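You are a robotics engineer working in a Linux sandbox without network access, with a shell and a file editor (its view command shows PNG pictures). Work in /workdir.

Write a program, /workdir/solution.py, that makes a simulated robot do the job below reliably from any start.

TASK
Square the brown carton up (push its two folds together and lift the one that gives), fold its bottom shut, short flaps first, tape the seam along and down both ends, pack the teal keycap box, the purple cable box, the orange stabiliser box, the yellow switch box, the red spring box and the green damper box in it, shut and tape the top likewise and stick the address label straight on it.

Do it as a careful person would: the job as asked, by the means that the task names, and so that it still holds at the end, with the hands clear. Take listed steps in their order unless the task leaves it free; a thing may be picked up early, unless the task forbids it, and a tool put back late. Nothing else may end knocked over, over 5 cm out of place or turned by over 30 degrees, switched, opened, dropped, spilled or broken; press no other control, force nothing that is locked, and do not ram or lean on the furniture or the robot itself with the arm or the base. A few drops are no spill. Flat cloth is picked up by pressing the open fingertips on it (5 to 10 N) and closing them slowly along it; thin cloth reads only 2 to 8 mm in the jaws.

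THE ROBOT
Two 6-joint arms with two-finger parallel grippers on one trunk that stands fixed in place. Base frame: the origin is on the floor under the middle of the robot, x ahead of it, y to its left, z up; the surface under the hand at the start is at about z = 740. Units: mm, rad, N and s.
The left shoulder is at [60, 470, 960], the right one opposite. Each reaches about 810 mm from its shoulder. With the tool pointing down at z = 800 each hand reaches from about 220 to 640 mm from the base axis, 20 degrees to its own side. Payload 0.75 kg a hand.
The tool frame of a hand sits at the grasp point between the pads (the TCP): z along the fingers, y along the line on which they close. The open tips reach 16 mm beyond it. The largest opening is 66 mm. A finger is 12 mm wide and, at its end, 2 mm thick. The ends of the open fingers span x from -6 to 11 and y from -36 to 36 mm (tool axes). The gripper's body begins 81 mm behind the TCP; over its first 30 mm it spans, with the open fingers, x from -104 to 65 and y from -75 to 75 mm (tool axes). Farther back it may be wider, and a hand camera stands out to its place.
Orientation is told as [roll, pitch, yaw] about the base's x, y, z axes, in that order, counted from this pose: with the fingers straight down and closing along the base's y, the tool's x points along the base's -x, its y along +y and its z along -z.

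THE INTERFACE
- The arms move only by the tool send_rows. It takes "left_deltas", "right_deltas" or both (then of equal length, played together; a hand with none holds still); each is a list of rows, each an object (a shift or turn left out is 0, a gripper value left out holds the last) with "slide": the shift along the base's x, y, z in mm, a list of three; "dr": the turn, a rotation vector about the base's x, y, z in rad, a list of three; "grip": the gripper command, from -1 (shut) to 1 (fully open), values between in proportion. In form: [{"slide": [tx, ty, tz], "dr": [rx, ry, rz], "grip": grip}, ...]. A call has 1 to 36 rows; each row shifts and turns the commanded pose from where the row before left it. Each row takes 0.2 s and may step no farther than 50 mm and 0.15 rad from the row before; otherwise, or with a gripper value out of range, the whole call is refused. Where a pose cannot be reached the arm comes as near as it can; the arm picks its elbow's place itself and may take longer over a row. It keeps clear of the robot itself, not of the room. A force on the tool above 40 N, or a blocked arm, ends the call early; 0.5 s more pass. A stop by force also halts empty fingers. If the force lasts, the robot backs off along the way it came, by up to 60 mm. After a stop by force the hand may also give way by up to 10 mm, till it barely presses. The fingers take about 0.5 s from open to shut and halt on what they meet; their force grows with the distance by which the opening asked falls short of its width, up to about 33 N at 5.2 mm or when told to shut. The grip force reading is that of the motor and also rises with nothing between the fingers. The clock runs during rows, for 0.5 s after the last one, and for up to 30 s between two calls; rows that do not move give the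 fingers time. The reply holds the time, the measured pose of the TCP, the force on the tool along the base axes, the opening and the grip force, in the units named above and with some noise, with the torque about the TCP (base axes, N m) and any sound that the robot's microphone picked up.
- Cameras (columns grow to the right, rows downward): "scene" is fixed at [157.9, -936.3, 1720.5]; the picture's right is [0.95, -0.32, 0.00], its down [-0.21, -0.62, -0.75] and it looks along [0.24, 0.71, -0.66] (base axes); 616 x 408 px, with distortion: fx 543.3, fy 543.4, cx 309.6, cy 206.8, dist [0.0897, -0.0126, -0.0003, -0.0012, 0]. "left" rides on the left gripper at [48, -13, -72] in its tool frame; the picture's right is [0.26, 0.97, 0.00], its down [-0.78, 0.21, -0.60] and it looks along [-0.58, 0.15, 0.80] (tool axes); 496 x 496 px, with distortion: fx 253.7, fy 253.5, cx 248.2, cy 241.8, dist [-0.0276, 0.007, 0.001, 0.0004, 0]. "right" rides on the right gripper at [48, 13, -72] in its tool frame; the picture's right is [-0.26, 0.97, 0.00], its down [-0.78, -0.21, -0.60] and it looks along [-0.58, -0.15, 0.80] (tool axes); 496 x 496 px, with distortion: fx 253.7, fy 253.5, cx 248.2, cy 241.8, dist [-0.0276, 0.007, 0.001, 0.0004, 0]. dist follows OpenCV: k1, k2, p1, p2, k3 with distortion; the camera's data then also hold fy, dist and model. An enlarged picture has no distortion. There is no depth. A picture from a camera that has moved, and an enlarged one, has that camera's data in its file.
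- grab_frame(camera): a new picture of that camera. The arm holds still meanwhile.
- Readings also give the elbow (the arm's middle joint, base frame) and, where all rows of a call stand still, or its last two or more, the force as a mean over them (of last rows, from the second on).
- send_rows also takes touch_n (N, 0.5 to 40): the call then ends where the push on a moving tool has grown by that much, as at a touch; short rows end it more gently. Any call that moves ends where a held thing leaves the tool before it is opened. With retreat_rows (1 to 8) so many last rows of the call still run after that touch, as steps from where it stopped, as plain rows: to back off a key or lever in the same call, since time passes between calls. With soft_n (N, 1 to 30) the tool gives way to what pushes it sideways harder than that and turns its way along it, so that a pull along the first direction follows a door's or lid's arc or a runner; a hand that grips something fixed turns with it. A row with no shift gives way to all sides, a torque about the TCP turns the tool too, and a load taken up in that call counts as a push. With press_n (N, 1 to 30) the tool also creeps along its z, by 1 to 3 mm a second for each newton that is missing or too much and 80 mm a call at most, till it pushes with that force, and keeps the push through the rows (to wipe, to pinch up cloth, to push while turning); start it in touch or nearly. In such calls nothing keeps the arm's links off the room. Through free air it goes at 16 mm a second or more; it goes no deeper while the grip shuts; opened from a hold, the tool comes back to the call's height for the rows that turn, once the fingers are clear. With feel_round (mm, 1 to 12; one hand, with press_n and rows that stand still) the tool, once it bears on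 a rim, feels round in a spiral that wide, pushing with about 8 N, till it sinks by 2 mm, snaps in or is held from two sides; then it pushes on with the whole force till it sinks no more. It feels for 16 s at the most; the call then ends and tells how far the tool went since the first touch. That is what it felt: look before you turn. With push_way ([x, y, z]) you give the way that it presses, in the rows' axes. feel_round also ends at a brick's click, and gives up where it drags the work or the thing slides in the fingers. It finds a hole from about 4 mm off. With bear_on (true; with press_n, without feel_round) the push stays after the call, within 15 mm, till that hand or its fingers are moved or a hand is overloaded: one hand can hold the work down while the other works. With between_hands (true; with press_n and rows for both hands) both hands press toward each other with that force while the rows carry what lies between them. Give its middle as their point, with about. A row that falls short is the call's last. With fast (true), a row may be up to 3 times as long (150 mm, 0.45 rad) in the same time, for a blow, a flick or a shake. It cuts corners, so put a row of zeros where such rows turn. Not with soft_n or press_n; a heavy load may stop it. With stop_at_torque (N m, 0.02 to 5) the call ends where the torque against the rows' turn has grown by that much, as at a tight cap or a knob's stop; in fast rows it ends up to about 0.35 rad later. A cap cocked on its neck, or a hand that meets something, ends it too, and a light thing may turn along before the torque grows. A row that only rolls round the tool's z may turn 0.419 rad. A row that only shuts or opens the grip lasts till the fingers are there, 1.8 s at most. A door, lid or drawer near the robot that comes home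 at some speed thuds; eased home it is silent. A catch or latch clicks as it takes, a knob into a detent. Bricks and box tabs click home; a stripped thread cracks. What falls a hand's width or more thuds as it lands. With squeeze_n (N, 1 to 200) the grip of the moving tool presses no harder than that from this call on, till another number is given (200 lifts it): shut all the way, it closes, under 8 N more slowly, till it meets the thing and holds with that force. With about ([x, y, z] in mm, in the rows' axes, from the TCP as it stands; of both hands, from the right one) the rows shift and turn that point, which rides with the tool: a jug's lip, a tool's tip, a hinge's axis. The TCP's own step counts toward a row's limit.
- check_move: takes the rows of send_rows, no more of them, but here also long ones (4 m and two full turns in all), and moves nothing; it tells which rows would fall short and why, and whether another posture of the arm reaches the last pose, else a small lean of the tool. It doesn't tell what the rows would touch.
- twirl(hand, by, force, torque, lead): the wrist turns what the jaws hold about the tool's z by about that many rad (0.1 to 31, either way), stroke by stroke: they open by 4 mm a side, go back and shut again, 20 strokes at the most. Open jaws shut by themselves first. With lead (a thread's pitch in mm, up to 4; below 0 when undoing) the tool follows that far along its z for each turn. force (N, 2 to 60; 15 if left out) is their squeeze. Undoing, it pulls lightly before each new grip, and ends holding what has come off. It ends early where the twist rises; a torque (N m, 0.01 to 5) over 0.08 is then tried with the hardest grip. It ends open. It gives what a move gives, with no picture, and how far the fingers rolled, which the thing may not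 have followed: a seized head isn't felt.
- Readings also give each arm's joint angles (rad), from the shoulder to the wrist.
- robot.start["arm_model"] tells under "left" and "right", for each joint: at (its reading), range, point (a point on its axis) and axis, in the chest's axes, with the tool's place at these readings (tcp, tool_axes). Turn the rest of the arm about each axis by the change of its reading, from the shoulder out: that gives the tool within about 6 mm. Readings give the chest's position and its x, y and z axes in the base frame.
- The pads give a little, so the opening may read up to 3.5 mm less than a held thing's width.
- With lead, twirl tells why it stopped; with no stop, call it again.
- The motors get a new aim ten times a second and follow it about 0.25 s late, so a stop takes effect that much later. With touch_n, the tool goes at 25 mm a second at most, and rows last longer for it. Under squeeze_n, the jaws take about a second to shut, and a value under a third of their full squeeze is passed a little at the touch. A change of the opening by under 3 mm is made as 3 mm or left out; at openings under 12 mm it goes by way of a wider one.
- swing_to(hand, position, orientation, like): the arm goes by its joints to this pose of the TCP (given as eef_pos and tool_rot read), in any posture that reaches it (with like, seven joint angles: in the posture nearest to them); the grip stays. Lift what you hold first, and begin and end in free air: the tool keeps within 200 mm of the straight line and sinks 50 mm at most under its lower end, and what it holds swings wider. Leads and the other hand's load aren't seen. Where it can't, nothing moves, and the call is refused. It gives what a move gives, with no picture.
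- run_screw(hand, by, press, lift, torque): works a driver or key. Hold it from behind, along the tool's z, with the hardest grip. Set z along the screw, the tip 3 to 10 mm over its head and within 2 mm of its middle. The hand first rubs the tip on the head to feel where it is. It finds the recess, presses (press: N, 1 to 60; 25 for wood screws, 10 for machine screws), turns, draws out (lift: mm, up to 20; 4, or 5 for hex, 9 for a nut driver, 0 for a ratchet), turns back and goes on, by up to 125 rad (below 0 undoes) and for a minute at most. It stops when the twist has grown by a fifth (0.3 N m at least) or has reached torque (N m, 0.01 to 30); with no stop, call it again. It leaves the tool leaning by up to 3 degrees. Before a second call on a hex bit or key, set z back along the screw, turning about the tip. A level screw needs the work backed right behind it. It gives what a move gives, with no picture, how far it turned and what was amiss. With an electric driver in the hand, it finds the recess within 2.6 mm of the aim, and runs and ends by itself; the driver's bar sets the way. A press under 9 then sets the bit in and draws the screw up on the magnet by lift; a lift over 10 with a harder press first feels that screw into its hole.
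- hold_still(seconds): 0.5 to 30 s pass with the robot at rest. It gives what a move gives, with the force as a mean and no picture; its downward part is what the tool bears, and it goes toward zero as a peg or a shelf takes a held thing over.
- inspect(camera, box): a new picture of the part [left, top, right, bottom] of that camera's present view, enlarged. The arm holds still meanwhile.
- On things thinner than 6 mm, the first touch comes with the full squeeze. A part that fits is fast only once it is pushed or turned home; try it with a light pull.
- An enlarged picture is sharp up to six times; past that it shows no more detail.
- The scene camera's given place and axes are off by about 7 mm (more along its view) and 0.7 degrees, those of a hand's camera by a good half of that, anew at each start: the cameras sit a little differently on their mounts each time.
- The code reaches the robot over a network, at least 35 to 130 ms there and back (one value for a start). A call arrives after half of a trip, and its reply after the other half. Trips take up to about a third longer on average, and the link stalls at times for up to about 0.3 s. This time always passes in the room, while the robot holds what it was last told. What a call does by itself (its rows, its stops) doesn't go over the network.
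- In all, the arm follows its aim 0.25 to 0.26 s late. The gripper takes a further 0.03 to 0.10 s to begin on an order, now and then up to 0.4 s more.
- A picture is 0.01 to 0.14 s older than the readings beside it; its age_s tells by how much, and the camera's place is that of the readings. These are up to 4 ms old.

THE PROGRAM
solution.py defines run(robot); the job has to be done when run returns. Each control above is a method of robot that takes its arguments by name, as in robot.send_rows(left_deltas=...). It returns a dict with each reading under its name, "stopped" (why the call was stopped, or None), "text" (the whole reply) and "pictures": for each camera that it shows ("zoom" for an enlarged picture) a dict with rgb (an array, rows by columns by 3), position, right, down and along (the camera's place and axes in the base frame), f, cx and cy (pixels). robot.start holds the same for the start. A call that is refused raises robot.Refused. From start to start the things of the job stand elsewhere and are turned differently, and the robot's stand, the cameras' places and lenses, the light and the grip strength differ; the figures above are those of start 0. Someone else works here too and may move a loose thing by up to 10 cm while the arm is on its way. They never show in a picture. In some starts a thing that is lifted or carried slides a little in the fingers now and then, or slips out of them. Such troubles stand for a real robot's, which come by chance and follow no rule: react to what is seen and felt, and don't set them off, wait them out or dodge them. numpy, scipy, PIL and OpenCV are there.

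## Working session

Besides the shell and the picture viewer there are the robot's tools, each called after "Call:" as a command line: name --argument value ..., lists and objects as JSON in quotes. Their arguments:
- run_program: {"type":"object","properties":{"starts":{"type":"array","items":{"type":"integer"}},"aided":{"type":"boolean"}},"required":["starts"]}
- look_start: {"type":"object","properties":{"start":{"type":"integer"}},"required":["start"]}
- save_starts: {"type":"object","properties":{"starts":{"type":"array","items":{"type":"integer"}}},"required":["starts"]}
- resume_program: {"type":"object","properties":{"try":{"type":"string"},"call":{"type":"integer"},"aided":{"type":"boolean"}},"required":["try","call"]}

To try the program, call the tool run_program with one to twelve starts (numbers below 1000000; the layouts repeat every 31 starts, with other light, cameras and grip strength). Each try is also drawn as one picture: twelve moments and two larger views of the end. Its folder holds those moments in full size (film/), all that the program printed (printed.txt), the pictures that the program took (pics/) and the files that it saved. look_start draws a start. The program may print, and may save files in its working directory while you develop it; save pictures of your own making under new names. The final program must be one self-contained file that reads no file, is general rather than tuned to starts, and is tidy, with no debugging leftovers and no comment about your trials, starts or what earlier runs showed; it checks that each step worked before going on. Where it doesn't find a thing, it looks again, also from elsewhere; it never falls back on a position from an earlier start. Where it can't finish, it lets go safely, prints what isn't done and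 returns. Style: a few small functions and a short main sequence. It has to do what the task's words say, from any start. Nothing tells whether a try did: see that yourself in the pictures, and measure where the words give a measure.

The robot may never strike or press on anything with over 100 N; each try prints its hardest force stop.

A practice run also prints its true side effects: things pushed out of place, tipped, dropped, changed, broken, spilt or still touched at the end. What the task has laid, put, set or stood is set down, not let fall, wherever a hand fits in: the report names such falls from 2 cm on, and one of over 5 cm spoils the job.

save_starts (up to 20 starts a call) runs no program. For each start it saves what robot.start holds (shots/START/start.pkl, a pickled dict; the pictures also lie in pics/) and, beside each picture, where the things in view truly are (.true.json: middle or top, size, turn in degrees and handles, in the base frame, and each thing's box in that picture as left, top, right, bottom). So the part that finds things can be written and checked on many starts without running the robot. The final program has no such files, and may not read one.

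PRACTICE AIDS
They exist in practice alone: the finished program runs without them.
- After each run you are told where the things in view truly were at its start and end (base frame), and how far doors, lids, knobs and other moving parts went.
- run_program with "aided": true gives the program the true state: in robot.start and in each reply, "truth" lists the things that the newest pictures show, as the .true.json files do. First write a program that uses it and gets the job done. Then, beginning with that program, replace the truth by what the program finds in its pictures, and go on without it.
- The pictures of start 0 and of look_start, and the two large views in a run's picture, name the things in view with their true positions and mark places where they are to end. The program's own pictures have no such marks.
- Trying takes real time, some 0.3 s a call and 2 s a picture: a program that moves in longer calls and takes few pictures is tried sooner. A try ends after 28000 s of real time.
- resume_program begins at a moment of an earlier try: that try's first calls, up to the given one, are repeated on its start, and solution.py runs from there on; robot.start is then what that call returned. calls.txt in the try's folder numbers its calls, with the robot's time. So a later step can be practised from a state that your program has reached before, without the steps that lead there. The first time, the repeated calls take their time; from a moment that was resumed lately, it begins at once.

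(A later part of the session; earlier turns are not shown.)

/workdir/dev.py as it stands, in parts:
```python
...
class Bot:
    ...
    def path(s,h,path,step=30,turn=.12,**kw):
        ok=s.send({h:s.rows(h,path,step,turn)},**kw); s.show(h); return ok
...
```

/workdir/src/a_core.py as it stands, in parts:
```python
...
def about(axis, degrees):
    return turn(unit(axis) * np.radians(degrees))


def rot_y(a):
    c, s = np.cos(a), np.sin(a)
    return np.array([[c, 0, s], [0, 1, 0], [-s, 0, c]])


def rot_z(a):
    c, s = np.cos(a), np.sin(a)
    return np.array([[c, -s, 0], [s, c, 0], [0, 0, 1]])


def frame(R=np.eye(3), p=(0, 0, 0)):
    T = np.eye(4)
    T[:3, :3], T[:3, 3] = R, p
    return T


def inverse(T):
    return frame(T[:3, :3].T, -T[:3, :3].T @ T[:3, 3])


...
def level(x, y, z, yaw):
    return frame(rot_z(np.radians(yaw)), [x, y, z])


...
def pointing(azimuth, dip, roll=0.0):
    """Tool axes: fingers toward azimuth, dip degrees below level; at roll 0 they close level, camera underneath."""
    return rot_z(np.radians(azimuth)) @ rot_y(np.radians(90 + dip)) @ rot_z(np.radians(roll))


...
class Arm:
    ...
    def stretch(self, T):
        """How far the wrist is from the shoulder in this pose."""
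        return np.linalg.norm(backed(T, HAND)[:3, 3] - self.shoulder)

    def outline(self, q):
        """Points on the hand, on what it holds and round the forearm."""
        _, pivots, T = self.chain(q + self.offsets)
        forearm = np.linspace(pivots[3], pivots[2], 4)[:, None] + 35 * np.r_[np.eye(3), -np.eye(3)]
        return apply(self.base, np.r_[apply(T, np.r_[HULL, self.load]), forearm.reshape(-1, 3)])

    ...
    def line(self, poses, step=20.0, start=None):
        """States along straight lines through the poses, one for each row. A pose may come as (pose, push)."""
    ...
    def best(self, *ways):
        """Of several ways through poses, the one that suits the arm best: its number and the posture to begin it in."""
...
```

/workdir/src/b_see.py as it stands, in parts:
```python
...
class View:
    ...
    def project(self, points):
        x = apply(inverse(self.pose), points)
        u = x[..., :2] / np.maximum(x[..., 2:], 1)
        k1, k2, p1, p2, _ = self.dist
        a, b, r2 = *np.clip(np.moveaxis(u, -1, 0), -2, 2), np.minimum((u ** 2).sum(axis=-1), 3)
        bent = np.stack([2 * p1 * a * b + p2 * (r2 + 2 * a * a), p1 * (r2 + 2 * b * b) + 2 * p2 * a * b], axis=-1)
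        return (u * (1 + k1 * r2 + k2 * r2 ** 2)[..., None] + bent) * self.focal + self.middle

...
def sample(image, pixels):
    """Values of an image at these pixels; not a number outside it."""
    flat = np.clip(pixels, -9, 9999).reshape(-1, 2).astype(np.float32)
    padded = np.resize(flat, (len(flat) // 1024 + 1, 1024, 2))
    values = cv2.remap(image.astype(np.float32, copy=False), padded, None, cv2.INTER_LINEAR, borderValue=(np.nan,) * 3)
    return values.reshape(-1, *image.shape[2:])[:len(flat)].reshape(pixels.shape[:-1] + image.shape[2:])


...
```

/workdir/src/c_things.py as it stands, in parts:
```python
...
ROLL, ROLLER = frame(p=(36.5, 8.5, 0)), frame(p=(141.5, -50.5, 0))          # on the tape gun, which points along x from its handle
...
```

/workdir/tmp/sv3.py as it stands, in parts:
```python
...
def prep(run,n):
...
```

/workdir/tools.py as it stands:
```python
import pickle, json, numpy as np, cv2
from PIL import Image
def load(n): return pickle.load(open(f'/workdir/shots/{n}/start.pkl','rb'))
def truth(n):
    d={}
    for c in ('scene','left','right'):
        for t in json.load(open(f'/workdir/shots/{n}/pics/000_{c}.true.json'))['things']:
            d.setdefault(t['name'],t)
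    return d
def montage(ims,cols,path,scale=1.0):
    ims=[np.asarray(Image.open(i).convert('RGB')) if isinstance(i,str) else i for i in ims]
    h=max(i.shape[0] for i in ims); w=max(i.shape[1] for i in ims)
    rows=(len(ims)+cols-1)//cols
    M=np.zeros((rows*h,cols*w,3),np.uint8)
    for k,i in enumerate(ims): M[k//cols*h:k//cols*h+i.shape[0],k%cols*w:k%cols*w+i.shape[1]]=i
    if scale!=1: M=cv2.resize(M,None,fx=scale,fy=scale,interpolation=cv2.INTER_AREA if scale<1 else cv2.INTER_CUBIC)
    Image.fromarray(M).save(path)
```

View /workdir/tmp/m.png

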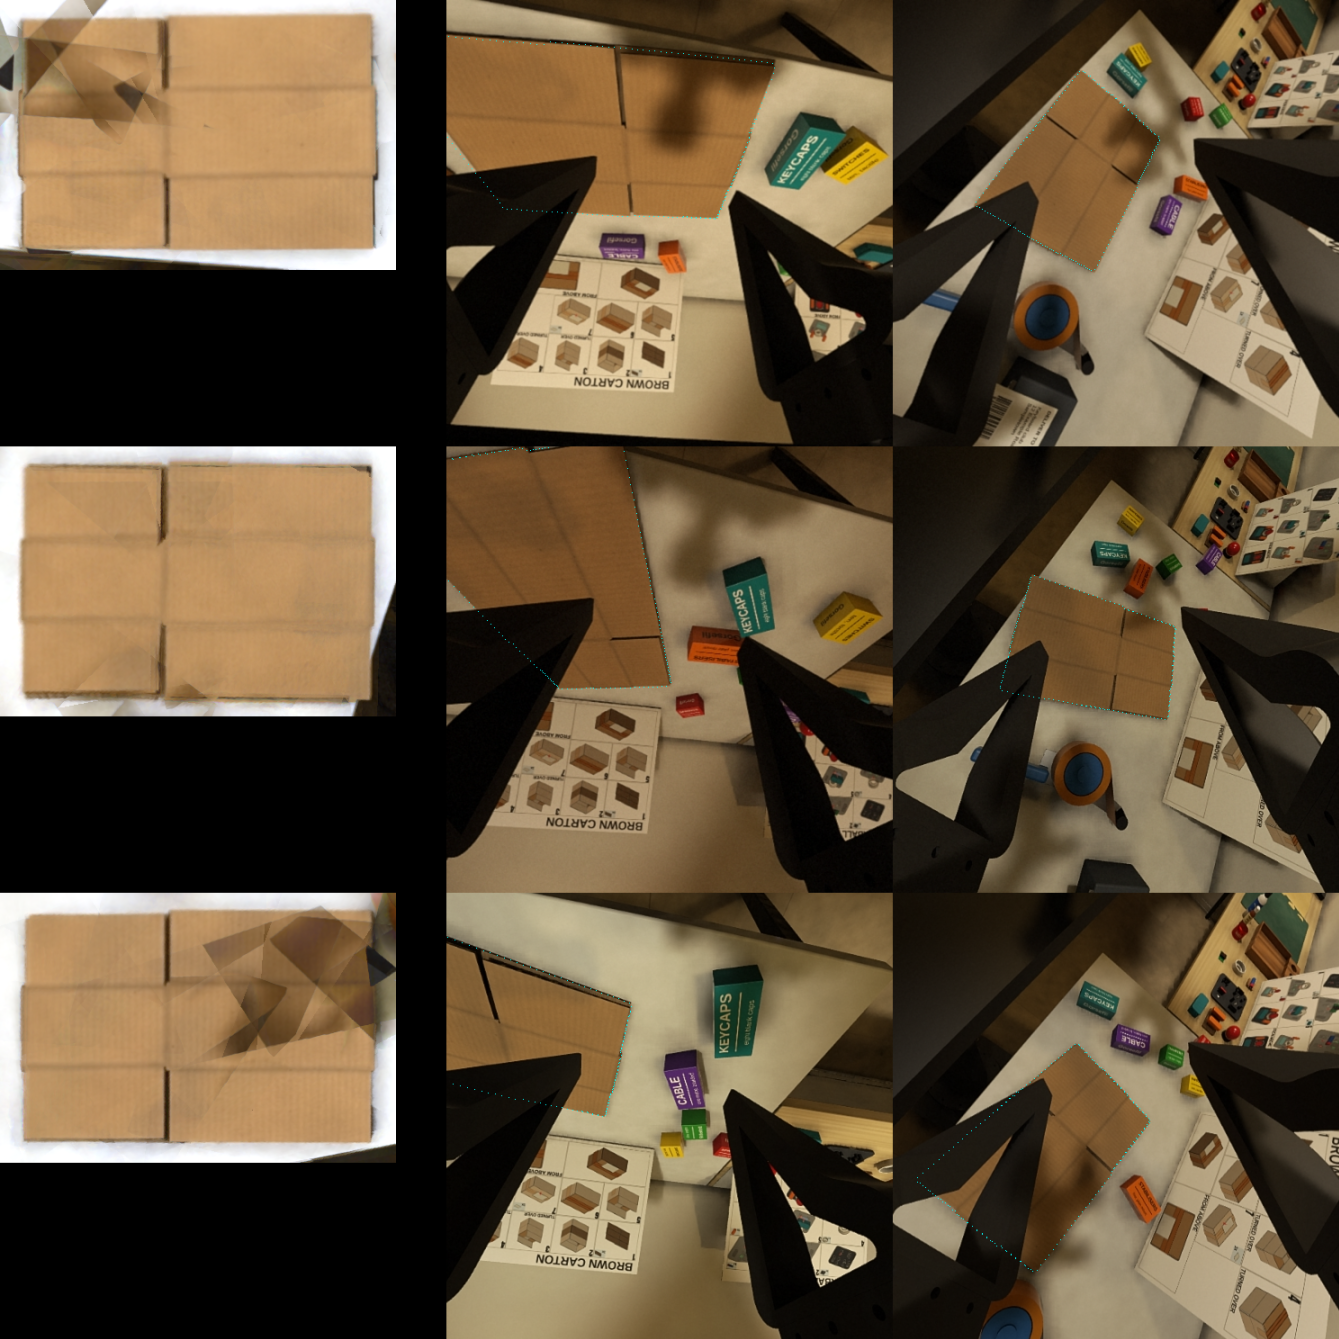

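```bash
cd /workdir; cat > tmp/scan1.py <<'E'
import sys; sys.path.insert(0,'/workdir/src'); sys.path.insert(0,'/workdir')
from c_things import *
import tools
st=tools.load(0); L,R=Arm('left',st),Arm('right',st)
hold=frame(pointing(0,42,180),(-48,-17,-3))
def T(B,x,z,a): return B@frame(rot_z(-np.pi/2)@about([1,0,0],a)@rot_y(np.pi/2),(x,0,z))@inverse(ROLLER)@hold
def score(arm,way):
    try: n,q=arm.best(way)
    except Failed: return '   --   '
    p=np.array([q]+[s[:6] for s in arm.line(way,25,np.r_[q,0,0,0])])
    sl=np.degrees(np.minimum(p-LIMITS[:,0],LIMITS[:,1]-p).min()); st=max(arm.stretch(w) for w in way)
    sh=min(np.maximum(o[:,0]-x,o[:,2]-z).min() for k in p[::3] for o in [arm.outline(k)] for x,z in SHELF)
    return '%3d/%2d/%2d'%(st,sl,np.degrees(np.abs(np.diff(p,axis=0)).max()))+('!' if sh<10 else ' ')
for z in (869,790):
  for az in (-10,-20,-30,-40):
    print('z',z,'az',az,'   x=370..450')
    for y in (-30,0,30,60):
        o=[]
        for x in (370,390,410,430,450):
            B=level(x,y,z,az); way=[T(B,*w) for w in ((160,95,30),(160,40,15),(150,5,5),(90,0,5),(90,74,20),(0,63,15),(-105,63,45),(-136,42,55),(-100,-10,55),(-106,-10,30),(-165,-10,28),(-175,90,28))]
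            o.append(score(R,way))
        print('  y',y,' | '.join(o))
E
python3 tmp/scan1.py
```

```text
z 869 az -10    x=370..450
  y -30 581/33/12  | 596/26/14  |    --    |    --    |    --   
  y 0 596/26/12  |    --    |    --    |    --    |    --   
  y 30    --    |    --    |    --    |    --    |    --   
  y 60    --    |    --    |    --    |    --    |    --   
z 869 az -20    x=370..450
  y -30 549/43/ 8  | 564/38/ 9  | 580/33/ 9  | 595/26/10  |    --   
  y 0 564/38/ 8  | 579/33/ 8  | 594/27/ 9  |    --    |    --   
  y 30 581/33/ 7  | 595/26/ 8  |    --    |    --    |    --   
  y 60 599/25/10  |    --    |    --    |    --    |    --   
z 869 az -30    x=370..450
  y -30 572/31/ 8  | 572/32/ 7  | 572/32/ 7  | 573/33/ 7  | 580/33/ 7 
  y 0 597/22/10  | 597/23/10  | 597/24/10  | 598/24/10  | 600/23/11 
  y 30    --    |    --    |    --    |    --    |    --   
  y 60    --    |    --    |    --    |    --    |    --   
z 869 az -40    x=370..450
  y -30    --    |    --    |    --    |    --    |    --   
  y 0    --    |    --    |    --    |    --    |    --   
  y 30    --    |    --    |    --    |    --    |    --   
  y 60    --    |    --    |    --    |    --    |    --   
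z 790 az -10    x=370..450
  y -30 551/33/12  | 567/29/13  | 583/23/16  | 600/15/18  |    --   
  y 0 567/29/11  | 583/24/13  | 598/16/15  |    --    |    --   
  y 30 584/23/11  | 599/16/13  |    --    |    --    |    --   
  y 60 602/13/14  |    --    |    --    |    --    |    --   
z 790 az -20    x=370..450
  y -30 518/38/10  | 534/38/10  | 550/34/10  | 566/29/10  | 583/23/11 
  y 0 534/33/ 9  | 549/34/ 9  | 565/29/ 9  | 581/24/ 9  | 597/17/11 
  y 30 551/28/ 9  | 566/29/ 8  | 581/24/ 8  | 597/17/10  |    --   
  y 60 569/23/ 8  | 583/23/ 8  | 598/16/10  |    --    |    --   
z 790 az -30    x=370..450
  y -30 540/27/10  | 537/28/10  | 534/28/10  | 534/28/ 9  | 550/28/ 9 
  y 0 569/20/10  | 566/21/ 9  | 564/21/ 9  | 562/22/ 8  | 564/22/ 8 
  y 30 598/ 8/10  | 595/10/ 9  | 593/11/ 8  | 592/12/ 8  | 591/12/ 7 
  y 60    --    |    --    |    --    |    --    |    --   
z 790 az -40    x=370..450
  y -30 604/ 3/18  | 602/ 5/14  | 601/ 7/13  | 600/ 7/11  | 600/ 7/11 
  y 0    --    |    --    |    --    |    --    |    --   
  y 30    --    |    --    |    --    |    --    |    --   
  y 60    --    |    --    |    --    |    --    |    --   
```

```bash
cd /workdir; cat > tmp/sv5.py <<'E'
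import sys; sys.path.insert(0,'/workdir/tmp')
from sv3 import *
arms,V,T=prep('065',12); ims=[]
for z in (650,700,740,780):
    G=np.stack(np.meshgrid(np.arange(330,60,-1.),np.arange(300,-300,-1.),z,indexing='ij'),-1)[:,:,0]
    S=[sample(v.rgb/v.white,v.project(G)) for v in V[:14]]
    im=(np.sqrt(np.nan_to_num(np.nanmedian(S,0)))*330).clip(0,255).astype(np.uint8)
    for x in (100,150,200,250,300): im[330-x,::6]=(0,255,255)
    ims.append(im)
tools.montage(ims,2,'/workdir/tmp/m.png',1)
E
python3 tmp/sv5.py 2>&1 | grep -v Warn
```

```text
(no output)
```

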